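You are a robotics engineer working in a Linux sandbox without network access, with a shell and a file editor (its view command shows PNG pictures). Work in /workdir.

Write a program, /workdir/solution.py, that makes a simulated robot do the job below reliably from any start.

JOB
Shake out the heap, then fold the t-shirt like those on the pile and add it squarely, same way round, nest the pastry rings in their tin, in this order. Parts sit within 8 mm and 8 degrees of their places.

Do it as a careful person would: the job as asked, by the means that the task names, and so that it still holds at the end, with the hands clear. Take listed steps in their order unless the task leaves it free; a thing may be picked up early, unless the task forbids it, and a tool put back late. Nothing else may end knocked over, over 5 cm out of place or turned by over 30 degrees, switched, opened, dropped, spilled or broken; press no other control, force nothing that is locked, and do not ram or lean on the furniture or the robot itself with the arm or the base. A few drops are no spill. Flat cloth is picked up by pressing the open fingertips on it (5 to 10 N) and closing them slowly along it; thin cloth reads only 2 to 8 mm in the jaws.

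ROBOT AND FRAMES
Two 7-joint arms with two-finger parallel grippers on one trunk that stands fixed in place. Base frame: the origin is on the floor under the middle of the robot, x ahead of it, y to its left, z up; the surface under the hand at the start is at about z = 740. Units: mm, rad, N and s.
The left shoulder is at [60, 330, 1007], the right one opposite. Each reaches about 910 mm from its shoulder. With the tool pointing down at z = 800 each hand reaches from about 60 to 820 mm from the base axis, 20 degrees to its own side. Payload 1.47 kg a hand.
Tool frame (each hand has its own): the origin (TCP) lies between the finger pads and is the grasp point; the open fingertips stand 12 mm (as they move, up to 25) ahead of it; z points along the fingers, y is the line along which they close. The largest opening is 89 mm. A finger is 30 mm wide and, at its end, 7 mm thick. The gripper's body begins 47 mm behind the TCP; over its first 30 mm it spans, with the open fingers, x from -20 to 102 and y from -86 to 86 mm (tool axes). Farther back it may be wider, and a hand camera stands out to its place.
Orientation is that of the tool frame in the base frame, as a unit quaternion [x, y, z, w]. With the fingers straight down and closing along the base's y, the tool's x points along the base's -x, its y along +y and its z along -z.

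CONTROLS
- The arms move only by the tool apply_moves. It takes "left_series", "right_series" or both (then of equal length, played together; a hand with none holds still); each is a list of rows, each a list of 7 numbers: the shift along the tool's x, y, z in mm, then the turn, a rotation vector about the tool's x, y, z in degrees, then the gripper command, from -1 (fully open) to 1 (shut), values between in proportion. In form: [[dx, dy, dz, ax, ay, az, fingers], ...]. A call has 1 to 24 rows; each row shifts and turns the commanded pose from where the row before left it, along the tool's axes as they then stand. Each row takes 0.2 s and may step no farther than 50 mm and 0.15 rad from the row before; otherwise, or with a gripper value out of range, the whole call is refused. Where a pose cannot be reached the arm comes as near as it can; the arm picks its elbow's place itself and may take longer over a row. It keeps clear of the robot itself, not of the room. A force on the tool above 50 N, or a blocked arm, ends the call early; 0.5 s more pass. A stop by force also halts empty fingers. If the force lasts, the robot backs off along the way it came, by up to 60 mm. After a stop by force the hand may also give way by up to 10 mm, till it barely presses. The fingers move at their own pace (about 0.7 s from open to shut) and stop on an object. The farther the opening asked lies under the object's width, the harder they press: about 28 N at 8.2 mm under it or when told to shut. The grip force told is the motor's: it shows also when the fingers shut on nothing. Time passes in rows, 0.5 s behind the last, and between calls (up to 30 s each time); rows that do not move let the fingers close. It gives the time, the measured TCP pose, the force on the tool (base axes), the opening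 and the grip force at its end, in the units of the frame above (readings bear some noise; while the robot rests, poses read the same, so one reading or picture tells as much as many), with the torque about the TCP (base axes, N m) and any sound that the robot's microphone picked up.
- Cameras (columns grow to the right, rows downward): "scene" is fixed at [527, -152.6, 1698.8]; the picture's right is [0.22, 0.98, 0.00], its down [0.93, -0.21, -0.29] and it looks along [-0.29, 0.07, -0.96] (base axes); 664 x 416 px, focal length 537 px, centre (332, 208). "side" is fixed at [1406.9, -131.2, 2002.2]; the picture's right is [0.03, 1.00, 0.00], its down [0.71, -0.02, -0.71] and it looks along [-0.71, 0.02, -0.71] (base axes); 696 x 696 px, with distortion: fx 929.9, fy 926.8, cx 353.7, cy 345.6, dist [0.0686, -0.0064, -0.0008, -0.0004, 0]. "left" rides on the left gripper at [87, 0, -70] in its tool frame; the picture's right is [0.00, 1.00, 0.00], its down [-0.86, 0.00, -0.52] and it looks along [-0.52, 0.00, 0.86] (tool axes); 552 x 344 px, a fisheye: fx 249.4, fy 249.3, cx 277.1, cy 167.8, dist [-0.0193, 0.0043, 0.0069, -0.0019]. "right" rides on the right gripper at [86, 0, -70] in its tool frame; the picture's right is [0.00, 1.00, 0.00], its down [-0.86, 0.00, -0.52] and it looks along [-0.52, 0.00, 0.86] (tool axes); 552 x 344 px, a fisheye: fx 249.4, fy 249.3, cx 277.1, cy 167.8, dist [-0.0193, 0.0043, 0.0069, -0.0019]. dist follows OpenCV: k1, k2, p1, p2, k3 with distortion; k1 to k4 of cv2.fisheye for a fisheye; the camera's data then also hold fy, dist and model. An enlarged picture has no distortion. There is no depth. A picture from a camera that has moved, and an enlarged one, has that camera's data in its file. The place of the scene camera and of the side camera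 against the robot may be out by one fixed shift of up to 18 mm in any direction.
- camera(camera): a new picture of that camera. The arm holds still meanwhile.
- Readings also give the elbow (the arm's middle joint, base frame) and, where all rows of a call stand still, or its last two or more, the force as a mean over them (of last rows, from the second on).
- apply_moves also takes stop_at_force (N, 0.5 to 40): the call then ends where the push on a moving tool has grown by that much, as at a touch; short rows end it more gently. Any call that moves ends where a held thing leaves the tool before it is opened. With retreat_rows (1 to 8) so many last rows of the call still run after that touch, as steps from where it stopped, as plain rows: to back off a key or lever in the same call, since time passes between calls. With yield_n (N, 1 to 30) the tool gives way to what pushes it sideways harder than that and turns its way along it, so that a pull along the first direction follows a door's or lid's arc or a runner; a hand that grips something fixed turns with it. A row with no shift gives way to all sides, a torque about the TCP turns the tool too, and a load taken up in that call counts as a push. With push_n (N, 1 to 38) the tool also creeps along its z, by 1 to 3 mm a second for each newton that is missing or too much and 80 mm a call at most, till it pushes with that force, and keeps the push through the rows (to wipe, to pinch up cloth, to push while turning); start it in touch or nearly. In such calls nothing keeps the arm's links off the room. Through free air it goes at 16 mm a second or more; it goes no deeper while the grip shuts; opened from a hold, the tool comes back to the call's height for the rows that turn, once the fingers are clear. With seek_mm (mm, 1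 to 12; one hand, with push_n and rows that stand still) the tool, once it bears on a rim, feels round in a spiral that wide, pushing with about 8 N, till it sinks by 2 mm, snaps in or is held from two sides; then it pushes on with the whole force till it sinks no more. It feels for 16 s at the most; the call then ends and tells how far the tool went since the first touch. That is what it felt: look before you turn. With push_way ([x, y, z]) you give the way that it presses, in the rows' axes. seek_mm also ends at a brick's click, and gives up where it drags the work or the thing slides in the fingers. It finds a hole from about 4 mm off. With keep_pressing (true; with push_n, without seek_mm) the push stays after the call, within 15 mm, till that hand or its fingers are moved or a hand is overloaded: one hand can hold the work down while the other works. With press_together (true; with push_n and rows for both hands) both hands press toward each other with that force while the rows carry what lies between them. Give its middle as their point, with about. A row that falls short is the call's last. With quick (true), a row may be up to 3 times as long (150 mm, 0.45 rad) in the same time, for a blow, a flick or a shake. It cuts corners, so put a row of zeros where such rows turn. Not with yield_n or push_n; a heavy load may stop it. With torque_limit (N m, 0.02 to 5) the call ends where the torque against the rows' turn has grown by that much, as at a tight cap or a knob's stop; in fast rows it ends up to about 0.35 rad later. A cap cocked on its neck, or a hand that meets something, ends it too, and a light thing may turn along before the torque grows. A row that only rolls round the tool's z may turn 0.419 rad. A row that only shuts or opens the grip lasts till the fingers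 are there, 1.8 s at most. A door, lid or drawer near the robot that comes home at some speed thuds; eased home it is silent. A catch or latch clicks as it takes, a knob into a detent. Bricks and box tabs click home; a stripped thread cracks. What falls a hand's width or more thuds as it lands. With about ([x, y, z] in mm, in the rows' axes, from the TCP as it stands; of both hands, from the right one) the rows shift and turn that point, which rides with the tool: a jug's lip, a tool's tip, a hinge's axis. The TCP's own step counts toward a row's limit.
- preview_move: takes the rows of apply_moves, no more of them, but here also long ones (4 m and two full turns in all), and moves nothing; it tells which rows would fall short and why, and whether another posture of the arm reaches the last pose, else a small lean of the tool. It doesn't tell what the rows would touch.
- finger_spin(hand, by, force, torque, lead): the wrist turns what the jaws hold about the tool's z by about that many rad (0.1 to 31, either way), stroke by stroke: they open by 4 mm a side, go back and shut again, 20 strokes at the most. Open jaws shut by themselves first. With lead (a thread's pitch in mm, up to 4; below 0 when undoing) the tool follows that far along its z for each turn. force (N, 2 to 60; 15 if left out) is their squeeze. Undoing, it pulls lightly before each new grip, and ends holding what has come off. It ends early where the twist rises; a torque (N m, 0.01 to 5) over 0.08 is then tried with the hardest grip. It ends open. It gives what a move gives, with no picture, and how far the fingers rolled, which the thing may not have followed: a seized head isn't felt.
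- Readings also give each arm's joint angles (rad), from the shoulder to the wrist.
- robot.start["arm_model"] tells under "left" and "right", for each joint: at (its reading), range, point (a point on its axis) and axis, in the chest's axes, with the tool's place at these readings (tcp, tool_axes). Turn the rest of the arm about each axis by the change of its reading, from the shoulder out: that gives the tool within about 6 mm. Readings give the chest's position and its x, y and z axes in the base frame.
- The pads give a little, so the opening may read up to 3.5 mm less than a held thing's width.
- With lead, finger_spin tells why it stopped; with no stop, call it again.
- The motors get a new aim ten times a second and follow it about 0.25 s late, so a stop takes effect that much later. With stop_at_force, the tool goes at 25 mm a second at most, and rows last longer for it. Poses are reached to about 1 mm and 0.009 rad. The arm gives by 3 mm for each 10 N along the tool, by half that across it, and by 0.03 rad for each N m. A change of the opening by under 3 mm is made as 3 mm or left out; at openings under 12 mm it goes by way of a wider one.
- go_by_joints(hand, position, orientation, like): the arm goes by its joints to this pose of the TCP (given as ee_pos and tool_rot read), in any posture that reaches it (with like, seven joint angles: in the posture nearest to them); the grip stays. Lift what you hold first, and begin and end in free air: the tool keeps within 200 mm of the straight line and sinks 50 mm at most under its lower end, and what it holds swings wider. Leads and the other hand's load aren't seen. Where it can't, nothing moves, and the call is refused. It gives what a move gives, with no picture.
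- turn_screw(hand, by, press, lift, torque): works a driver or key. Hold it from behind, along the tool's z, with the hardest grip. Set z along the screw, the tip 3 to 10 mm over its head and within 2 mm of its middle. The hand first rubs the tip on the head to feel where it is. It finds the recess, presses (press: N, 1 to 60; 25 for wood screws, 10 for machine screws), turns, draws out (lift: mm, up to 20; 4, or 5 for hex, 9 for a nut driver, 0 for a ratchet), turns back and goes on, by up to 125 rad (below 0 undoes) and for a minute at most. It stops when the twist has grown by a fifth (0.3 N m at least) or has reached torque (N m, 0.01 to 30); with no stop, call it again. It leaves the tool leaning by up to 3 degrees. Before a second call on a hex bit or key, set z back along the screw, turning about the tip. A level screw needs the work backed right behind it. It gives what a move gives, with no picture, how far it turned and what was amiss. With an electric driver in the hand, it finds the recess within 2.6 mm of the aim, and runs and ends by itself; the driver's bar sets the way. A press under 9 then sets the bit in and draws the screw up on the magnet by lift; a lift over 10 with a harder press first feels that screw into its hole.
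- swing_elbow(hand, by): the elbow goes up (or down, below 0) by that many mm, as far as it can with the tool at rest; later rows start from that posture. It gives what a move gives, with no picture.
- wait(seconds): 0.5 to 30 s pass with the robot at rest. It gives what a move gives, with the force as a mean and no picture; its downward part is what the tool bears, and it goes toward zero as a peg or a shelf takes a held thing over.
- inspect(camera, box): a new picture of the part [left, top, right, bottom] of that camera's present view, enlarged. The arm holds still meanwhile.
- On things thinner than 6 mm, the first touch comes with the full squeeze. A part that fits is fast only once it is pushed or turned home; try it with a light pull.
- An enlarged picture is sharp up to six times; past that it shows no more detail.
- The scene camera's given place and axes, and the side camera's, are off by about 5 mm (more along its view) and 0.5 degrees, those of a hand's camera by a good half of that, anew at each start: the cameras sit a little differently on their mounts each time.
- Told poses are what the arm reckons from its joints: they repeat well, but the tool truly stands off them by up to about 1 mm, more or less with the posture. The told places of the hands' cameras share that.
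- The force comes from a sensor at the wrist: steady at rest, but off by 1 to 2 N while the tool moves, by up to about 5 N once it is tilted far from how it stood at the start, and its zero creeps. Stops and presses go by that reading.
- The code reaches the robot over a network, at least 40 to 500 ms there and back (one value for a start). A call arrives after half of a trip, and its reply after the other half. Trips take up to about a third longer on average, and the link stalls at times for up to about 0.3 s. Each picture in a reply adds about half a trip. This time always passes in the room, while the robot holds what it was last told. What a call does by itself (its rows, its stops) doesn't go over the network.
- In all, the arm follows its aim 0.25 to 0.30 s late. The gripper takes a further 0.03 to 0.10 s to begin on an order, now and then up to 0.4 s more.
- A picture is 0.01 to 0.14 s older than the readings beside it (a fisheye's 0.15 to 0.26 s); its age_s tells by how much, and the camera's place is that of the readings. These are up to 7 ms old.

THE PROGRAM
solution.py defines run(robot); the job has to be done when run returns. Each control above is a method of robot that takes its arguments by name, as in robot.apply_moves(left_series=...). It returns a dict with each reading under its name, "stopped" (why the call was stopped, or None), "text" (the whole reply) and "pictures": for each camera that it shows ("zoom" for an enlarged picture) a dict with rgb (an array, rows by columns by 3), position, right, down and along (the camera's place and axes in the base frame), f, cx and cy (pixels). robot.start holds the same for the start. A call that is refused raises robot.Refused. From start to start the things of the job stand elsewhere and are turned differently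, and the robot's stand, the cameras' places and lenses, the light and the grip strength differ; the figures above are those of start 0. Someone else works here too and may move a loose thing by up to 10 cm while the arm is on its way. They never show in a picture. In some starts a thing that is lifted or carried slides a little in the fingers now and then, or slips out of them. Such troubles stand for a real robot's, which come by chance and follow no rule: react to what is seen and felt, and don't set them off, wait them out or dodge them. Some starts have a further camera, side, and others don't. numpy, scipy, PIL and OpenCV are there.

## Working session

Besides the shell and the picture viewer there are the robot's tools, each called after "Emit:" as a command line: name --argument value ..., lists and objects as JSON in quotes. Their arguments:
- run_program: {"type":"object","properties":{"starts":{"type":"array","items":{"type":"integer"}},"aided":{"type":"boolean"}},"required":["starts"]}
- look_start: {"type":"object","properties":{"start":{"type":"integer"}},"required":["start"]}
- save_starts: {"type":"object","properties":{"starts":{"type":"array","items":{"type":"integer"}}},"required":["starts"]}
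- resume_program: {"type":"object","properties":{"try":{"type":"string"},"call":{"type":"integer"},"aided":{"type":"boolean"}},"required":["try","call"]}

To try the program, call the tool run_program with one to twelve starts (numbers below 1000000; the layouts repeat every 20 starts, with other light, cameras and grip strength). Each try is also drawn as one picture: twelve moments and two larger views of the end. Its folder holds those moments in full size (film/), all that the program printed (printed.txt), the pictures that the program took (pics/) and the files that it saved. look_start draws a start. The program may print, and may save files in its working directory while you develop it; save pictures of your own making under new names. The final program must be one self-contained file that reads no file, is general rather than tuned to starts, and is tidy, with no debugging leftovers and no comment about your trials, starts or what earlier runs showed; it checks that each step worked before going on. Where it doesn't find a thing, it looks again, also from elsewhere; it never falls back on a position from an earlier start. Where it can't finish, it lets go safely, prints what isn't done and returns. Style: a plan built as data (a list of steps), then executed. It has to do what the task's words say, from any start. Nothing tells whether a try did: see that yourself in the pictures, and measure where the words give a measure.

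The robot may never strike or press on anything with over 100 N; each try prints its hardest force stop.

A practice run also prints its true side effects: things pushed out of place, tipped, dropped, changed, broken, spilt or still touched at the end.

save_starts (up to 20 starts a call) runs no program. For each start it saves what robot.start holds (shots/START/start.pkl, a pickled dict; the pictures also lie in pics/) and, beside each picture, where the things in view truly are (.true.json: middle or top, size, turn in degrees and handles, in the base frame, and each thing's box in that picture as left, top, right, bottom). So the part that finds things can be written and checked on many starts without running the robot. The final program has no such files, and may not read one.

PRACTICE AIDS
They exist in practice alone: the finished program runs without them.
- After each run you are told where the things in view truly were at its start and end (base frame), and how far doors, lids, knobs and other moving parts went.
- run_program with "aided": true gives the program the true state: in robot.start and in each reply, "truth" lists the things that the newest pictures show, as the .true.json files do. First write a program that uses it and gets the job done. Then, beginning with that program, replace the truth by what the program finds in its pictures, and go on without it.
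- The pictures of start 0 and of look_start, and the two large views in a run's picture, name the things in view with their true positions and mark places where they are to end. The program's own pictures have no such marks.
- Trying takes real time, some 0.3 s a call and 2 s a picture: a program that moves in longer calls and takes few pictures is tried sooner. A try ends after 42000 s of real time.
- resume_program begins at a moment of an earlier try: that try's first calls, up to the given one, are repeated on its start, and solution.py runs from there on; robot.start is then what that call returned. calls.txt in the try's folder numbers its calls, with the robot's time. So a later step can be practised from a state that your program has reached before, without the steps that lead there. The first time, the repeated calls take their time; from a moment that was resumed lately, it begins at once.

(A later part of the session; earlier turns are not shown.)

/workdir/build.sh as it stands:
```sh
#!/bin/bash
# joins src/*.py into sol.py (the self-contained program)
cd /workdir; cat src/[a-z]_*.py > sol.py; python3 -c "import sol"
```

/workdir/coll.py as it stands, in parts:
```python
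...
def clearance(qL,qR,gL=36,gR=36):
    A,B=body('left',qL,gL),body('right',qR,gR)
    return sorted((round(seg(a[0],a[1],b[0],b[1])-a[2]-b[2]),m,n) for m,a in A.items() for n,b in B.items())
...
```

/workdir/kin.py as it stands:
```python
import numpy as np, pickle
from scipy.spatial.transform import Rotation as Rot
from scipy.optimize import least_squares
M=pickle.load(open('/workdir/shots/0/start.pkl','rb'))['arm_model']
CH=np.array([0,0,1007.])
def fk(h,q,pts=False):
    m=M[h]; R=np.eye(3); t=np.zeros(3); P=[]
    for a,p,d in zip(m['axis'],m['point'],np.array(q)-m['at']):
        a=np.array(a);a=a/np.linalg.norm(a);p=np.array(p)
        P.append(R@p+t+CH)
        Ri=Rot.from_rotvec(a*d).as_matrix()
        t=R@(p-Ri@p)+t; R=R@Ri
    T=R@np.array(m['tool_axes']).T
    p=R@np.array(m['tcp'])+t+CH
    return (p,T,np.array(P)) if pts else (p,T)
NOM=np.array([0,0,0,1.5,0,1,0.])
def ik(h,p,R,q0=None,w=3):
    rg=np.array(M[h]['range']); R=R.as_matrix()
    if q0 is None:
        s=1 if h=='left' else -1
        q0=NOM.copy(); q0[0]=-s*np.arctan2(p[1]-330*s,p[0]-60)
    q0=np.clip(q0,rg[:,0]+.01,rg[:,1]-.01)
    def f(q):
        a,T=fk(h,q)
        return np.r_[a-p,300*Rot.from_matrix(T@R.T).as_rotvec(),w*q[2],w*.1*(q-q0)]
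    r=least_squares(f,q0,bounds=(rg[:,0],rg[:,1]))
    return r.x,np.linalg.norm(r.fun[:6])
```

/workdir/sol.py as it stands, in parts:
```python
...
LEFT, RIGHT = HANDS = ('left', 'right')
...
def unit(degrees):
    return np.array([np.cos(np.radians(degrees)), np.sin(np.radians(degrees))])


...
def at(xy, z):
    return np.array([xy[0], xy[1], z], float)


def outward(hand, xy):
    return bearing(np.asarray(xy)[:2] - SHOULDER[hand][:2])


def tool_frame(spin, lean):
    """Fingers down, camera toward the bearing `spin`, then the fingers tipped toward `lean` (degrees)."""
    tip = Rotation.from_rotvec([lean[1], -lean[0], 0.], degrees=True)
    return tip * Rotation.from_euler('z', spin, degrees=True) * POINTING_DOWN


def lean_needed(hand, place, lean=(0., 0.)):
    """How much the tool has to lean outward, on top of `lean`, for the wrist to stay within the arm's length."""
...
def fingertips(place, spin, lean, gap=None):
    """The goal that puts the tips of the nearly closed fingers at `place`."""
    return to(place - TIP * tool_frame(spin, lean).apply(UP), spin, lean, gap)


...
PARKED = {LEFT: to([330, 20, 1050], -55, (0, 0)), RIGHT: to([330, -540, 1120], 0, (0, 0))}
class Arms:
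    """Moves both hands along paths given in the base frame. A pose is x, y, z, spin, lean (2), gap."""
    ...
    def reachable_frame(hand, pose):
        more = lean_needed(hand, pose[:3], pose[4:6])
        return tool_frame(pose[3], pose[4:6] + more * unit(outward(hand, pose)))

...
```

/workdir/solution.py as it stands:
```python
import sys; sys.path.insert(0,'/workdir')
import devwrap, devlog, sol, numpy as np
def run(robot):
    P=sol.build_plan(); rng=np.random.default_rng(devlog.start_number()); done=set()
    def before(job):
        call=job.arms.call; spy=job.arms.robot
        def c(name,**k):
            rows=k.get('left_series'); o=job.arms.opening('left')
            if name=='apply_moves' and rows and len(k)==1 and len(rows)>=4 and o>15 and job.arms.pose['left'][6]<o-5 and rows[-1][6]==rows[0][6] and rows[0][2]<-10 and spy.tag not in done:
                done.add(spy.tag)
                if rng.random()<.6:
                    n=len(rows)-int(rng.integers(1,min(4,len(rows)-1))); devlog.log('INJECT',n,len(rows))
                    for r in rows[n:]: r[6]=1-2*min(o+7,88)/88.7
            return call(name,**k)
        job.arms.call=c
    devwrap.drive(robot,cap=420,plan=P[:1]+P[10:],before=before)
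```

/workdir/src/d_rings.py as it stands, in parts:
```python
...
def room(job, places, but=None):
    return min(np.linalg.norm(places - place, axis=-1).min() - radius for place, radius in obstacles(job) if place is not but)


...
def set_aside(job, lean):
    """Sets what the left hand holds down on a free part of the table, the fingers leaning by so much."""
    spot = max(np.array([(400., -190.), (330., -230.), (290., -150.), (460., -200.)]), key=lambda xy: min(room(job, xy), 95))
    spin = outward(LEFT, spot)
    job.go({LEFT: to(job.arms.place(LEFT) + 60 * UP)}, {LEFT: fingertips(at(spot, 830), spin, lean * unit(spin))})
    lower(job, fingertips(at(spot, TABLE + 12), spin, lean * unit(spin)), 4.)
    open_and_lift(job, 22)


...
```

```bash
cd /workdir; cat src/b_vision.py; cat devwrap.py; cat dryr.py
```

```text
class TopView:
    """A picture redrawn as seen from straight above, on the plane at height z."""
    CELL = 2.
    ORIGIN = np.array([130., -760.])
    SHAPE = (390, 520)

    def __init__(self, picture, z):
        self.z, self.eye = z, np.asarray(picture['position'], float)
        self.xy = self.ORIGIN + self.CELL * np.stack(np.indices(self.SHAPE), -1)
        pixels = project(picture, np.dstack([self.xy, np.full(self.SHAPE, z)])).astype(np.float32)
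        smooth = cv2.GaussianBlur(picture['rgb'].astype(np.float32), (0, 0), 1.)
        self.rgb = cv2.remap(smooth, pixels[..., 0], pixels[..., 1], cv2.INTER_LINEAR) + 8
        red, green, blue = np.moveaxis(self.rgb, -1, 0)
        self.pink = ndimage.binary_opening((red + blue > 2.37 * green) & (red > blue) & (blue > .95 * green))

    def hidden_by(self, corners, top):
        """The cells covered by a block that stands on the table."""
        seen = [self.eye[:2] + (corners - self.eye[:2]) * (self.eye[2] - self.z) / (self.eye[2] - z) for z in (TABLE, top)]
        cells = np.round((np.vstack(seen) - self.ORIGIN) / self.CELL).astype(np.int32)[:, ::-1]
        return cv2.fillConvexPoly(np.zeros(self.SHAPE, np.uint8), cv2.convexHull(cells), 1) > 0

    def patches(self, hidden=False):
        """The patches of cloth, the largest first."""
        pink = self.pink & ~np.asarray(hidden)
        labels, count = ndimage.label(ndimage.binary_fill_holes(ndimage.binary_closing(pink, iterations=2)))
        found = [labels == k for k in range(1, count + 1)]
        return [Patch(mask, self.xy[mask], self.xy[ndimage.binary_erosion(mask, iterations=3) & ~pink])
                for mask in sorted(found, key=np.sum, reverse=True) if mask.sum() * self.CELL ** 2 > 6000]


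class Frame(namedtuple('Frame', 'origin heading')):
    """Axes on the table: `ahead` toward the collar, `left` across."""

    @property
    def ahead(self):
        return unit(self.heading)

    @property
    def left(self):
        return unit(self.heading + 90)

    def local(self, points):
        return (points - self.origin) @ np.array([self.ahead, self.left]).T

    def world(self, ahead, left):
        return self.origin + ahead * self.ahead + left * self.left

    def corners(self, size):
        return np.array([self.world(a * size[0] / 2, b * size[1] / 2) for a in (1, -1) for b in (1, -1)])


class Patch(namedtuple('Patch', 'mask points printed')):
    """The cells of a piece of cloth, and those among them that show its print."""

    @property
    def area(self):
        return len(self.points) * TopView.CELL ** 2

    @property
    def face_up(self):
        return len(self.printed) * TopView.CELL ** 2 > 1200

    def box(self):
        """The tightest rectangle: its frame, headed away from the print, and its length and width."""
        middle, size, angle = cv2.minAreaRect(self.points.astype(np.float32))
        if size[0] < size[1]:
            size, angle = size[::-1], angle + 90
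        collar = np.array(middle) - self.printed.mean(0) if self.face_up else unit(0)
        return Frame(np.array(middle), wrap(wrap(angle, bearing(collar), 180))), np.array(size) + TopView.CELL

    def inward(self, tip):
        """The way from a point of the outline into the cloth."""
        way = self.points[np.linalg.norm(self.points - tip, axis=1) < 50].mean(0) - tip
        return way / length(way)

    def corner(self, near, toward):
        """The cloth's corner that is nearest to a place and points toward a bearing."""
        distance = np.linalg.norm(self.points - near, axis=1)
        close = self.points[distance < distance.min() + 30]
        return close[np.argmax(close @ unit(toward))]

    def ends(self, frame, left, width=10.):
        """Where the cloth begins and ends along a line that runs ahead in a frame."""
        local = frame.local(self.points)
        off = abs(local[:, 1] - left)
        along = local[off < off.min() + width, 0]
        return along.min(), along.max()

    def flank(self, frame, side, stations):
        """How far the cloth reaches out to one side of a frame, at each station along it."""
        local = frame.local(self.points)
        return np.array([np.max(side * local[abs(local[:, 0] - s) < 3, 1], initial=-500.) for s in stations])


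def signed_distance(mask, cell):
    """How far each cell lies outside the mask; below zero within it."""
    return cell * np.where(mask, .5 - ndimage.distance_transform_edt(mask), ndimage.distance_transform_edt(~mask) - .5)


class Outline:
    """The outline of a spread t-shirt, laid over a patch of cloth as well as it goes. Its frame stands on the hem."""

    def __init__(self, patch):
        self.distance = signed_distance(patch.mask, TopView.CELL)
        rough = self.search(patch.mask)
        samples = np.vstack([self.samples(part, side) for part in SHIRT_PARTS for side in (1, -1)])
        best = least_squares(lambda x: self.misses(Frame(x[:2], x[2]), samples), [*rough.origin, rough.heading],
                             loss='arctan', f_scale=6, x_scale=[1, 1, .25]).x
        self.frame = Frame(best[:2], wrap(best[2]))

    @staticmethod
    def search(mask):
        cell, radius, middle = 2 * TopView.CELL, 75, NECK_CORNER[0] / 2
        polygon = np.vstack([HALF_SHIRT, HALF_SHIRT[-2:0:-1] * [1, -1]]) - [middle, 0]
        shape = cv2.fillPoly(np.zeros((2 * radius + 1,) * 2, np.uint8), [np.int32(polygon[:, ::-1] / cell + radius + .5)], 1) > 0
        distance = signed_distance(shape, cell)
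        weights = np.float32(.35 * shape - np.sign(distance) * np.clip(1.5 - abs(distance) / 12, 0, 1))
        cloth = np.pad(cv2.resize(np.float32(mask), None, fx=.5, fy=.5, interpolation=cv2.INTER_AREA), radius)

        def match(heading):
            turned = cv2.warpAffine(weights, cv2.getRotationMatrix2D((radius, radius), heading, 1), weights.shape)
            return *cv2.minMaxLoc(cv2.matchTemplate(cloth, turned, cv2.TM_CCORR))[1::2], heading
        _, place, heading = max(map(match, np.arange(-180., 180., 3.)))
        return Frame(TopView.ORIGIN + cell * np.array(place[::-1]) - middle * unit(heading), heading)

    @staticmethod
    def samples(part, side):
        first, last = SHIRT_PARTS[part]
        edges = zip(HALF_SHIRT[first:last], HALF_SHIRT[first + 1:last + 1])
        return np.vstack([np.linspace(a, b, int(length(b - a) / 7), endpoint=False) for a, b in edges]) * [1, side]

    def misses(self, frame, samples):
        cells = (frame.origin + samples @ np.array([frame.ahead, frame.left]) - TopView.ORIGIN) / TopView.CELL
        return ndimage.map_coordinates(self.distance, cells.T, order=1, mode='nearest')

    def shows(self, part, *sides):
        """Whether the cloth follows this part of the outline on the given sides (1 left, -1 right)."""
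        return all(np.mean(abs(self.misses(self.frame, self.samples(part, side))) < 12) > .68 for side in sides)

    def heads(self, heading):
        return abs(wrap(self.frame.heading - heading)) < 26

    def place(self, point, side):
        return self.frame.world(point[0], side * point[1])


def straight_line(stations, values):
    """Slope and offset of the line through most of the values."""
    first, second = np.triu_indices(len(stations), 3)
    slope = np.median((values[second] - values[first]) / (stations[second] - stations[first]))
    return slope, np.median(values - slope * stations)


class Edges:
    """The edges that a picture shows on a level square."""

    def __init__(self, picture, xy, z, reach, cell):
        steps = np.arange(-reach, reach + cell / 2, cell)
        self.cell, self.xy = cell, np.asarray(xy) + np.stack(np.meshgrid(steps, steps, indexing='ij'), -1)
        self.eye = picture['position'] - at(xy, z)
        pixels = project(picture, np.dstack([self.xy, np.full(self.xy.shape[:2], z)])).astype(np.float32)
        self.rgb = 12 + cv2.remap(picture['rgb'].astype(np.float32), pixels[..., 0], pixels[..., 1], cv2.INTER_CUBIC,
                                  borderMode=cv2.BORDER_REPLICATE).clip(0)
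        slope = np.gradient(cv2.GaussianBlur(np.log(self.rgb[..., :2].mean(2)), (0, 0), .6 + .2 / cell), cell)
        self.strength, self.way = np.tanh(np.hypot(*slope) / .06), np.arctan2(slope[1], slope[0])

    def mean_at(self, values, offsets, weights=1.):
        """For each cell, the weighted mean of the values at these offsets from it."""
        cells = np.round(offsets / self.cell).astype(int)
        middle = abs(cells).max()
        kernel = np.zeros((2 * middle + 1,) * 2, complex)
        np.add.at(kernel, tuple((middle - cells).T), weights)
        return fftconvolve(values, kernel / len(cells), 'same').real

    def facing(self, offsets, bearings, orders):
        """How well the edges at these offsets face the given ways. Order 1 asks for the brighter side to lie that way."""
        return np.mean([self.mean_at(self.strength * np.exp(1j * n * self.way), offsets, np.exp(-1j * n * np.radians(bearings)))
                        for n in orders], 0)

    def best(self, scores):
        cell = np.unravel_index(np.argmax(scores), scores.shape)
        return self.xy[cell], scores[cell]

    def rim(self, rim, allowed=True):
        """The middle of a rim that is brighter than its inside, and how well it shows, from 0 to 1."""
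        inner = self.facing(CIRCLE * (rim.diameter / 2 - rim.wall), AROUND, (1, 2, 4))
        return self.best(allowed * (.7 * inner + .3 * self.facing(CIRCLE * rim.diameter / 2, AROUND, (2, 4))))

    def tin(self):
        blue = np.clip(3 * (self.rgb[..., 2] / self.rgb[..., 0] - 1.2), 0, 1)
        return self.best(self.mean_at(blue, CIRCLE * (TIN.diameter - TIN.wall) / 2) - self.mean_at(blue, CIRCLE * (TIN.diameter / 2 + 8)))

    def lying(self, ring, step, allowed):
        """The middle, score and axis of a ring on its side: two arches, joined by shading that runs along its axis."""
        arch, lines = ring.diameter / 2 * unit(np.linspace(15, 165, 31)).T, np.linspace(-.75, .75, 9)
        rise = arch[:, 1:] / (self.eye[2] - arch[:, 1:])

        def fit(axis):
            def seen(along):
                points = along * RING_HEIGHT / 2 * unit(axis) + arch[:, :1] * unit(axis + 90)
                return points + (points - self.eye[:2]) * rise
            ends = [self.facing(end, np.degrees(np.arctan2(*np.gradient(end, axis=0).T[::-1])) + 90, (2, 4)) for end in (seen(-1), seen(1))]
            sides = np.array([(a * RING_HEIGHT, b * ring.diameter) for a in lines for b in (-1, 1)]) / 2 @ axes(axis)
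            runs = self.facing(np.vstack([seen(a) for a in lines]), axis + 90, [2]) + self.facing(sides, axis + 90, (2, 4)) / 2
            return *self.best(allowed * np.cbrt(np.prod(np.clip([*ends, runs], 0, 1), 0))), axis
        return max(map(fit, np.arange(0., 180., step)), key=lambda found: found[1])

    def clear_of(self, xy, distance):
        return np.linalg.norm(self.xy - xy, axis=2) > distance

"""development only: runs sol.py with logging, kept pictures and snapshots"""
import sys, pickle, copy, numpy as np, cv2
import sol, devlog
from devlog import log
from sol import *
class Enough(Exception): pass
class Keeper(devlog.Spy):
    def __init__(s,robot,cap):
        super().__init__(robot); s.kept=[]; s.tag=''; s.cap=cap; s.watch=()
    def store(s,tag,pic,r):
        p={k:v for k,v in pic.items() if k!='rgb'}; p['jpg']=cv2.imencode('.jpg',pic['rgb'][...,::-1],[1,93])[1].tobytes()
        s.kept.append((tag,p,copy.deepcopy(s.truth),s.n,s.t)); log('   KEEP',len(s.kept)-1,tag)
        pickle.dump(s.kept,open('keep.pkl','wb'))
    def __getattr__(s,name):
        g=super().__getattr__(name)
        def f(**k):
            if s.t>s.cap: raise Enough()
            r=g(**k)
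            if name=='inspect': s.store(s.tag,r['pictures']['zoom'],r)
            if name=='camera': s.store(s.tag,r['pictures'][k['camera']],r)
            if name=='apply_moves' and 'push_n' not in k and any(.7<r[h+'_opening']<20 and r[h+'_grasp_force']>5 for h in HANDS):
                for c in s.watch:
                    if c=='side' and c not in s.start['pictures']: c='scene'
                    if c in HANDS: s.camera(camera=c)
                    elif c in s.start['pictures']:
                        p={a:np.array(b) for a,b in s.start['pictures'][c].items() if a in('position','right','down','along','f','cx','cy')}
                        mid=(np.array(r['left_ee_pos'])+r['right_ee_pos'])/2; mid[2]=(mid[2]+760)/2
                        u=project(p,mid); h_,w_=s.start['pictures'][c]['rgb'].shape[:2]; w=min(p['f']*260/length(mid-p['position']),h_/2-3)
                        u=np.clip(u,w+1,[w_-w-1,h_-w-1])
                        s.inspect(camera=c,box=[int(u[0]-w),int(u[1]-w),int(u[0]+w),int(u[1]+w)])
            return r
        return f
def drive(robot,settings={},cap=270,watch={},plan=None,before=None,tries=9):
    for k,v in settings.items(): setattr(sol,k,v)
    log('settings',settings)
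    spy=Keeper(robot,cap)
    init=Outline.__init__
    def logged(self,patch):
        init(self,patch); log('   FIT',self.frame.origin,self.frame.heading,'area',patch.area,'print',patch.face_up,{p:[int(self.shows(p,k)) for k in (1,-1)] for p in SHIRT_PARTS})
    Outline.__init__=logged
    job=Job(spy); plan=plan or build_plan()
    if before: before(job)
    def wrapped(step):
        def act(job):
            spy.tag=getattr(step.action,'__name__','ring'+step.name[9:11]); spy.watch=watch.get(spy.tag,()); log('STEP',spy.tag,'call',spy.n,'t',spy.t)
            try: step.action(job)
            except Stopped as e: log('  STOPPED',e); raise
            finally:
                if 'ring' in spy.tag or 'gauge' in spy.tag: log('  RINGS',job.tin,job.socket,job.side_error,job.depth_error,{k.split()[0]:[int(x) for x in v['centre']]+[v['tilt'],int(v['yaw'])]*(v['tilt']>5) for k,v in spy.truth.items() if 'ring' in k})
                else: log('  folded',job.folded,'pile',job.pile,'span',job.span)
        return act
    rim=Edges.rim
    def rim_logged(self,r,allowed=True):
        out=rim(self,r,allowed)
        if spy.tag!='gauge_camera': log('   RIM',r.diameter,out[0],round(float(out[1]),2))
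        return out
    Edges.rim=rim_logged
    tin,lying=Edges.tin,Edges.lying
    def tin_logged(self):
        out=tin(self); log('   TIN',out[0],round(float(out[1]),2)); return out
    def lying_logged(self,*a):
        out=lying(self,*a)
        if out[1]>.3: log('   LYING',out[0],round(float(out[1]),2),out[2],a[1])
        return out
    Edges.tin,Edges.lying=tin_logged,lying_logged
    try: print('undone',len(execute(job,[s._replace(action=wrapped(s),tries=min(s.tries,tries)) for s in plan])))
    except Enough: print('cap in',spy.tag)
    return job
import sys, numpy as np, sol
from fake import Fake
from dev import truth
def dry(S):
    f=Fake(S,None); T={round(t['size'][0]/9.7):np.array(t['centre'][:2]) for t in truth(S) if 'ring' in t['name']}
    f.pic=lambda s,r: None
    am=f.apply_moves
    def moves(**k):
        r=am(**k); r['left_grasp_force']=18; r["left_opening"]+=8; return r
    f.apply_moves=moves
    class E:
        def __init__(s,p,xy,z,reach,cell): s.xy=xy; s.reach=reach
        def tin(s): return T[7],1
        def clear_of(s,a,b): return np.ones((2,2),bool)
        def lying(s,r,st,a): return np.array(s.xy,float),.6,30.
        def rim(s,r,a=True): return (T[round(r.diameter/9.7)] if s.reach>100 else s.xy),.9
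    sol.Edges=E
    job=sol.Job(f); job.pile,job.pile_size=sol.Frame(np.array([650,0.]),0),sol.FOLDED
    job.arms.take_posture('right',sol.PARKED['right']); job.arms.take_posture('left',sol.viewpoint((560,0),520,-33))
    print(S,sol.execute(job,sol.build_plan()[10:]),f.t,f.n)
for S in sys.argv[1:]: dry(int(S))
```

```bash
cd /workdir; cat dry.py; cat fake.py; cat coll.py
```

```text
"""offline dry run of sol.py with made-up pictures"""
import sys, numpy as np, cv2, sol
from fake import Fake
from dev import truth
H=np.array([(0,159),(0,-159),(252,-159),(247,-202),(323,-240),(390,-122),(430,-50),(430,50),(390,122),(323,240),(247,202),(252,159)],float)
PR=np.array([(235,-40),(235,40),(320,25),(320,-25)],float)
def put(o,ang,H=H):
    u=sol.unit(ang); v=np.array([-u[1],u[0]]); return np.array(o)+H@np.array([u,v])
def rect(x0,x1,y0,y1): return np.array([[x0,y0],[x0,y1],[x1,y1],[x1,y0]],float)
def dry(S,classA,verbose=True):
    f=Fake(S,None)
    t=[x for x in truth(S) if x['name'].startswith('folded') and x['centre'][2]>760]
    pc,ph=(np.array(t[0]['centre'][:2]),t[0].get('yaw',t[0].get('turn'))+90) if t else (np.array([620,0.]),0)
    flat=[put((248,-328),2)]+([] if classA else [put((248,-328),2,PR)])
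    def cut(lo,hi,top=0):
        P=np.array([(0,0),(0,159),(252,159),(247,202),(323,240),(390,122),(404,97),(430,50),(419,0)],float)
        near=np.array([(0,0),(0,83),(404,97),(430,50),(419,0)],float)
        Q=np.vstack([P if hi>200 else near,near[::-1]*[1,-1]]); Q[:,0]=np.maximum(Q[:,0],top); return Q
    tl=np.array([(240,-150),(240,-585),(330,-600),(340,-527),(575,-527),(575,-209),(340,-209),(330,-140.)])
    seq=[[],[rect(440,540,-380,-280)],[np.array([[460,-490],[310,-260],[377,-230],[480,-350.]])],[np.array([[260,-150],[420,-380],[560,-380],[500,-250.]])],
         [np.array([(240,-150),(240,-585),(540,-440),(480,-300.)])],[tl],flat]
    o=(322,-148)
    if classA: seq+=[[put(o,-84,cut(0,300)),put(o,-84,PR)]]
    seq+=[[put(o,-84,cut(0,300))],[put(o,-84,cut(0,0))],[put(np.array(o)-195*sol.unit(-84),-84,cut(0,0,203))],[],[]]
    it=iter(seq)
    def pic(s,r):
        e=next(it); p=dict(position=np.array([470,-250,1500.]),right=np.array([0,-1.,0]),down=np.array([-1.,0,0]),along=np.array([0,0,-1.]),f=480,cx=276,cy=276)
        im=np.full((552,552,3),180,np.uint8)
        for q,c,z in [(put(pc,ph,rect(-114,114,-94,94)),(160,85,110),782),(put(pc,ph,rect(-100,0,-35,35)),(220,220,220),782)]+[(q,c,744) for q,c in zip(e,[(160,85,110),(220,220,220)])]:
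            cv2.fillPoly(im,[sol.project(p,np.c_[q,np.full(len(q),z)]).astype(np.int32)],c)
        p['rgb']=im; return p
    f.pic=pic; f.verbose=verbose
    plan=sol.build_plan(); job=sol.Job(f)
    call=job.arms.call
    def c(name,**k):
        r=call(name,**k)
        if verbose: print('  ',f.n,name,len(k.get('left_series',k.get('right_series',[]))),*[np.round(job.arms.place(h)).astype(int).tolist() for h in sol.HANDS],[round(job.arms.opening(h)) for h in sol.HANDS],'push' if 'push_n' in k else '',round(f.t))
        return r
    job.arms.call=c
    print(S,sol.execute(job,plan),f.t,f.n,job.folded)
if __name__=='__main__':
    dry(int(sys.argv[1]),int(sys.argv[2]),len(sys.argv)>3)
"""offline stand-in for the robot: checks row limits and reach only"""
import numpy as np, glob
from scipy.spatial.transform import Rotation as Rot
from dev import start, truth, loadpic
from kin import ik, fk
from coll import clearance
class Fake:
    class Refused(Exception): pass
    def __init__(s,S,pic=None):
        s.start=start(S); s.start['truth']=truth(S); s.d=dict(s.start); s.d.pop('truth'); s.d.pop('pictures'); s.d.update(stopped=None,text=''); s.t=0; s.n=0
        s.q={h:np.array(s.d[h+'_joint angles']) for h in ('left','right')}; s.pic=pic
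    def apply_moves(s,left_series=None,right_series=None,quick=False,**k):
        m=3 if quick else 1; n=0; s.n+=1; Q={h:[(s.q[h].copy(),s.d[h+'_opening'])] for h in s.q}
        if left_series and right_series: assert len(left_series)==len(right_series)
        for h,rows in (('left',left_series),('right',right_series)):
            if not rows: continue
            assert 1<=len(rows)<=24; n=len(rows)
            p=np.array(s.d[h+'_ee_pos']);R=Rot.from_quat(s.d[h+'_tool_rot']); worst=0; j7=0
            for r in rows:
                assert np.linalg.norm(r[:3])<=50*m and np.radians(np.linalg.norm(r[3:6]))<=.15*m and abs(r[6])<=1
                p=p+R.apply(r[:3]);R=R*Rot.from_rotvec(np.radians(r[3:6]))
                q0=s.q[h].copy(); q0[3]=max(q0[3],.6)
                s.q[h],e=ik(h,p,R,q0,w=1); j7=max(j7,abs(s.q[h][6]),abs(s.q[h][4]))
                Q[h].append((s.q[h].copy(),(1-r[6])*44.35))
                if e>worst: worst=e; at=(p.round(),s.q[h].round(2))
            if worst>2 or j7>2.5 or s.q[h][3]>3.05: print('  call',s.n,'reach',h,round(worst),round(j7,2),at)
            s.d[h+'_ee_pos']=p.round(1).tolist();s.d[h+'_tool_rot']=R.as_quat().tolist();s.d[h+'_joint angles']=s.q[h].tolist()
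            s.d[h+'_opening']=max(3.,(1-rows[-1][6])*44.35)
        C=[(clearance(*[Q[h][min(i,len(Q[h])-1)][0] for h in Q],*[Q[h][min(i,len(Q[h])-1)][1] for h in Q])[0],i) for i in range(1,n+1)]
        if min(C)[0][0]<45: print('  call',s.n,'clear',[c[0][0] for c in C],min(C))
        J6=[round(min(q[5] for q,g in Q[h]),2) for h in Q]
        if min(J6)<.2: print('  call',s.n,'J6',J6)
        s.t+=n*.2+.8; s.d['time']=round(s.t,1); return dict(s.d)
    def go_by_joints(s,hand,position,orientation,like):
        s.n+=1; s.q[hand],e=ik(hand,np.array(position),Rot.from_quat(orientation),np.array(like))
        if e>2: print('  reach joints',hand,e)
        s.d[hand+'_ee_pos']=position;s.d[hand+'_tool_rot']=orientation;s.d[hand+'_joint angles']=s.q[hand].tolist(); return dict(s.d)
    def wait(s,seconds): s.n+=1; s.t+=seconds; return dict(s.d)
    def camera(s,camera):
        s.n+=1; s.t+=.5; return {'stopped':None,'text':'','pictures':{camera:s.start['pictures'].get(camera)}}
    def inspect(s,camera,box):
        s.n+=1; s.t+=.5; r={'stopped':None,'text':'','pictures':{}}
        r['pictures']['zoom']=s.pic(s,r); return r
"""rough capsule model of the two arms (development only)"""
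import numpy as np
from kin import fk, ik, M
def near(p,a,axis): axis=axis/np.linalg.norm(axis); return a+axis*((p-a)@axis)
def body(h,q,gap=36):
    p,T,P=fk(h,q,True); s=1 if h=='left' else -1
    S=np.array([60,330*s,1007.]); x,y,z=T.T
    flange=p-172*z; w7=p-269*z; E=P[3]; W=P[5]
    half=42+gap/2
    C={'base':(S-[0,0,270],S,58),'shoulder':(S,S,85),'upper':(S,E,52),'elbow':(E,E,68),'fore':(E,W,48),'wrist':(W,w7,52),'flange':(w7,p-125*z,44),
       'body':(p-105*z-25*y,p-105*z+25*y,36),'links':(p-60*z-(half-18)*y,p-60*z+(half-18)*y,20),'fingers':(p-40*z,p+10*z,16),'cam':(p-70*z+84*x-10*y,p-70*z+84*x+10*y,19),'stalk':(p-80*z+80*x,p-150*z+40*x,10)}
    return C
def seg(a,b,c,d):
    t=np.linspace(0,1,15)[:,None]; A=a+t*(b-a); u=d-c; L=u@u+1e-9; k=np.clip((A-c)@u/L,0,1)[:,None]
    return np.linalg.norm(A-(c+k*u),axis=1).min()
def clearance(qL,qR,gL=36,gR=36):
    A,B=body('left',qL,gL),body('right',qR,gR)
    return sorted((round(seg(a[0],a[1],b[0],b[1])-a[2]-b[2]),m,n) for m,a in A.items() for n,b in B.items())
if __name__=='__main__':
    print(np.round(fk('left',np.array([0,0,0,1.5,0,1,0]),True)[2]),np.round(M['left']['range'],2).tolist())
    print(clearance([1.2,.6,.1,1.9,-1.1,.9,.6],[.1,-.7,-1,3,-.8,.5,1.3])[:3],np.round(fk('left',np.array([1.2,.6,.1,1.9,-1.1,.9,.6]))[0]))
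    print(clearance([1.0,.5,.4,2,-1.2,.9,.6],[-.2,-.8,-.6,3,-.4,.6,1.1])[:3])
    print(clearance([1.2,.6,.1,1.9,-1.1,.8,.6],[-.2,-.3,-.4,3,.4,.2,.5])[:3])
```

```bash
cd /workdir; cat kin.py | head -40; cat > /tmp/scan.py <<'E'
import numpy as np, sol
from sol import *
from kin import ik, fk, M
from coll import clearance
print(np.round(M['left']['range'],2).tolist())
qR,_=ik('right',PARKED[RIGHT][:3],tool_frame(0,(0,0)),np.radians([-38,-25,0,110,0,70,-38]))
for spot in [(330,-250),(400,-260),(330,-210),(400,-200),(470,-230)]:
  for spin in (-150,-135,-120,-105,-90):
    out=outward(LEFT,spot); q=np.radians([-out,-25,0,110,0,70,spin-out]); w=0; j6=9
    for lean in np.linspace(-20,58,14):
        g=fingertips(at(spot,830),spin,lean*unit(spin)); q,e=ik('left',g[:3],Arms.reachable_frame(LEFT,g),q,w=1); w=max(w,e); j6=min(j6,q[5])
    for z in (800,770,752):
        g=fingertips(at(spot,z),spin,58*unit(spin)); q,e=ik('left',g[:3],Arms.reachable_frame(LEFT,g),q,w=1); w=max(w,e); j6=min(j6,q[5])
    print(spot,spin,round(w),round(j6,2),q.round(2),lean_needed(LEFT,g[:3],g[4:6]),clearance(q,qR)[0])
E
python3 /tmp/scan.py
```

```text
import numpy as np, pickle
from scipy.spatial.transform import Rotation as Rot
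from scipy.optimize import least_squares
M=pickle.load(open('/workdir/shots/0/start.pkl','rb'))['arm_model']
CH=np.array([0,0,1007.])
def fk(h,q,pts=False):
    m=M[h]; R=np.eye(3); t=np.zeros(3); P=[]
    for a,p,d in zip(m['axis'],m['point'],np.array(q)-m['at']):
        a=np.array(a);a=a/np.linalg.norm(a);p=np.array(p)
        P.append(R@p+t+CH)
        Ri=Rot.from_rotvec(a*d).as_matrix()
        t=R@(p-Ri@p)+t; R=R@Ri
    T=R@np.array(m['tool_axes']).T
    p=R@np.array(m['tcp'])+t+CH
    return (p,T,np.array(P)) if pts else (p,T)
NOM=np.array([0,0,0,1.5,0,1,0.])
def ik(h,p,R,q0=None,w=3):
    rg=np.array(M[h]['range']); R=R.as_matrix()
    if q0 is None:
        s=1 if h=='left' else -1
        q0=NOM.copy(); q0[0]=-s*np.arctan2(p[1]-330*s,p[0]-60)
    q0=np.clip(q0,rg[:,0]+.01,rg[:,1]-.01)
    def f(q):
        a,T=fk(h,q)
        return np.r_[a-p,300*Rot.from_matrix(T@R.T).as_rotvec(),w*q[2],w*.1*(q-q0)]
    r=least_squares(f,q0,bounds=(rg[:,0],rg[:,1]))
    return r.x,np.linalg.norm(r.fun[:6])
[[-3.05, 3.05], [-2.02, 2.06], [-3.05, 3.05], [-0.05, 3.16], [-3.05, 3.05], [-1.66, 3.11], [-3.05, 3.05]]
(330, -250) -150 0 1.05 [ 0.8   1.09  0.    1.17  0.99  1.39 -2.28] 0.0 (219, 'fingers', 'base')
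(330, -250) -135 0 0.93 [ 0.82  0.9   0.    1.52  1.2   1.14 -2.33] 0.0 (218, 'fingers', 'base')
(330, -250) -120 0 0.74 [ 0.86  0.77  0.    1.76  1.48  0.93 -2.41] 0.0 (216, 'fingers', 'base')
(330, -250) -105 0 0.52 [ 0.94  0.68  0.    1.91  1.84  0.76 -2.51] 0.0 (214, 'fingers', 'base')
(330, -250) -90 0 0.28 [ 1.02  0.63 -0.    1.99  2.26  0.61 -2.68] 0.0 (196, 'links', 'base')
(400, -260) -150 0 1.19 [ 0.72  1.28  0.    0.84  0.99  1.45 -2.25] 6.5 (285, 'fingers', 'base')
(400, -260) -135 0 1.08 [ 0.74  1.1   0.    1.17  1.1   1.26 -2.21] 0.0 (283, 'fingers', 'base')
(400, -260) -120 0 0.86 [ 0.78  0.92  0.    1.5   1.34  1.   -2.28] 0.0 (281, 'fingers', 'base')
(400, -260) -105 0 0.63 [ 0.84  0.8   0.    1.7   1.66  0.79 -2.37] 0.0 (273, 'links', 'base')
(400, -260) -90 0 0.38 [ 0.93  0.74 -0.    1.81  2.05  0.61 -2.52] 0.0 (252, 'links', 'base')
(330, -210) -150 0 0.98 [ 0.76  0.99  0.    1.35  0.98  1.38 -2.36] 0.0 (233, 'fingers', 'base')
(330, -210) -135 0 0.89 [ 0.77  0.83  0.    1.66  1.19  1.15 -2.41] 0.0 (233, 'fingers', 'base')
(330, -210) -120 0 0.72 [ 0.81  0.7   0.    1.88  1.48  0.96 -2.47] 0.0 (231, 'fingers', 'base')
(330, -210) -105 0 0.51 [ 0.88  0.62  0.    2.04  1.83  0.8  -2.58] 0.0 (229, 'fingers', 'base')
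(330, -210) -90 0 0.3 [ 0.97  0.56 -0.    2.12  2.25  0.67 -2.72] 0.0 (220, 'links', 'base')
(400, -200) -150 0 1.04 [ 0.66  1.18  0.    0.99  0.9   1.53 -2.28] 0.0 (302, 'fingers', 'base')
(400, -200) -135 0 0.99 [ 0.67  0.96  0.    1.41  1.09  1.26 -2.33] 0.0 (301, 'fingers', 'base')
(400, -200) -120 0 0.83 [ 0.7   0.81  0.    1.69  1.34  1.03 -2.39] 0.0 (299, 'fingers', 'base')
(400, -200) -105 0 0.62 [ 0.76  0.7   0.    1.88  1.66  0.85 -2.47] 0.0 (297, 'cam', 'shoulder')
(400, -200) -90 0 0.4 [ 0.84  0.63 -0.    2.    2.05  0.69 -2.6 ] 0.0 (282, 'links', 'base')
(470, -230) -150 0 1.22 [ 0.62  1.3   0.    0.8   1.02  1.41 -2.37] 16.0 (359, 'cam', 'shoulder')
(470, -230) -135 0 1.2 [ 0.62  1.29  0.    0.83  1.01  1.42 -2.12] 0.0 (358, 'fingers', 'base')
(470, -230) -120 0 0.99 [ 0.65  1.02  0.    1.31  1.22  1.11 -2.21] 0.0 (356, 'cam', 'shoulder')
(470, -230) -105 0 0.74 [ 0.71  0.88  0.    1.57  1.5   0.87 -2.3 ] 0.0 (348, 'cam', 'shoulder')
(470, -230) -90 0 0.49 [ 0.79  0.79  0.    1.72  1.86  0.67 -2.42] 0.0 (328, 'links', 'base')
```

```bash
cd /workdir; python3 - <<'E'
p='src/d_rings.py'; s=open(p).read()
s=s.replace("""    spot = max(np.array([(400., -190.), (330., -230.), (290., -150.), (460., -200.)]), key=lambda xy: min(room(job, xy), 95))
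    spin = outward(LEFT, spot)
""","""    spot, spin = max(np.array([(330., -240.), (410., -240.)]), key=lambda xy: min(room(job, xy), 95)), -125.
""")
open(p,'w').write(s)
E
./build.sh; python3 dryr.py 0; sed -i 's/plan=sol.build_plan(); job/plan=sol.build_plan()[:10]; job/' dry.py; python3 dry.py 0 0; cat solution.py | tail -3
```

```text
0 [] 89.9 61
  call 38 clear [20, 26, 34] ((20, 'wrist', 'upper'), 1)
  call 39 clear [34, 34, 34, 34, 34, 34, 34, 34, 34, 34, 34, 34, 34] ((34, 'wrist', 'upper'), 1)
  call 40 clear [13, -23, -17, 14, 56, 104, 120, 145, 166, 187, 192, 201, 217, 225, 209, 225, 209, 217, 224, 231, 238] ((-23, 'wrist', 'fore'), 2)
  call 51 clear [39, -3, 1, 4] ((-3, 'wrist', 'fore'), 2)
  call 52 clear [4, 4, 4, 4, 4, 4, 4, 4, 4, 4, 4, 4, 4, 4, 4] ((4, 'wrist', 'fore'), 1)
  call 53 clear [18, 35, 38, 39, 39, 40, 40, 40, 41, 41, 42, 43, 44, 45, 46, 48, 49, 52, 56] ((18, 'wrist', 'fore'), 1)
  call 53 J6 [np.float64(0.14), np.float64(0.82)]
  call 54 J6 [np.float64(0.1), np.float64(0.9)]
  call 60 clear [36, 11, 14, 18] ((11, 'wrist', 'fore'), 2)
  call 61 clear [18, 18, 18, 18, 18, 18, 18, 18, 18, 17, 18, 17, 18, 17, 18, 17, 18, 17] ((17, 'wrist', 'fore'), 10)
  call 62 clear [35, 38, 39, 39, 40, 40, 41, 40, 40, 40, 39, 39, 40, 39, 38, 39, 38, 38, 39, 38, 38, 39, 37, 37] ((35, 'wrist', 'fore'), 1)
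  call 63 clear [38, 38, 38, 38, 38, 39, 41] ((38, 'cam', 'body'), 1)
  call 64 clear [40, 39, 37, 37, 37, 37, 37, 37, 37, 37, 37, 37, 36] ((36, 'cam', 'body'), 13)
  call 64 J6 [np.float64(0.28), np.float64(-0.26)]
  call 65 clear [36, 36, 36, 37, 37, 37, 37, 124, 224, 326, 413, 413, 455, 454, 451] ((36, 'cam', 'body'), 1)
  call 65 J6 [np.float64(0.28), np.float64(-0.26)]
0 [] 156.20000000000002 66 Frame(origin=array([ 323.70954561, -147.07626345]), heading=np.float64(-83.9541560503469))
            return call(name,**k)
        job.arms.call=c
    devwrap.drive(robot,cap=420,plan=P[:1]+P[10:],before=before)
```

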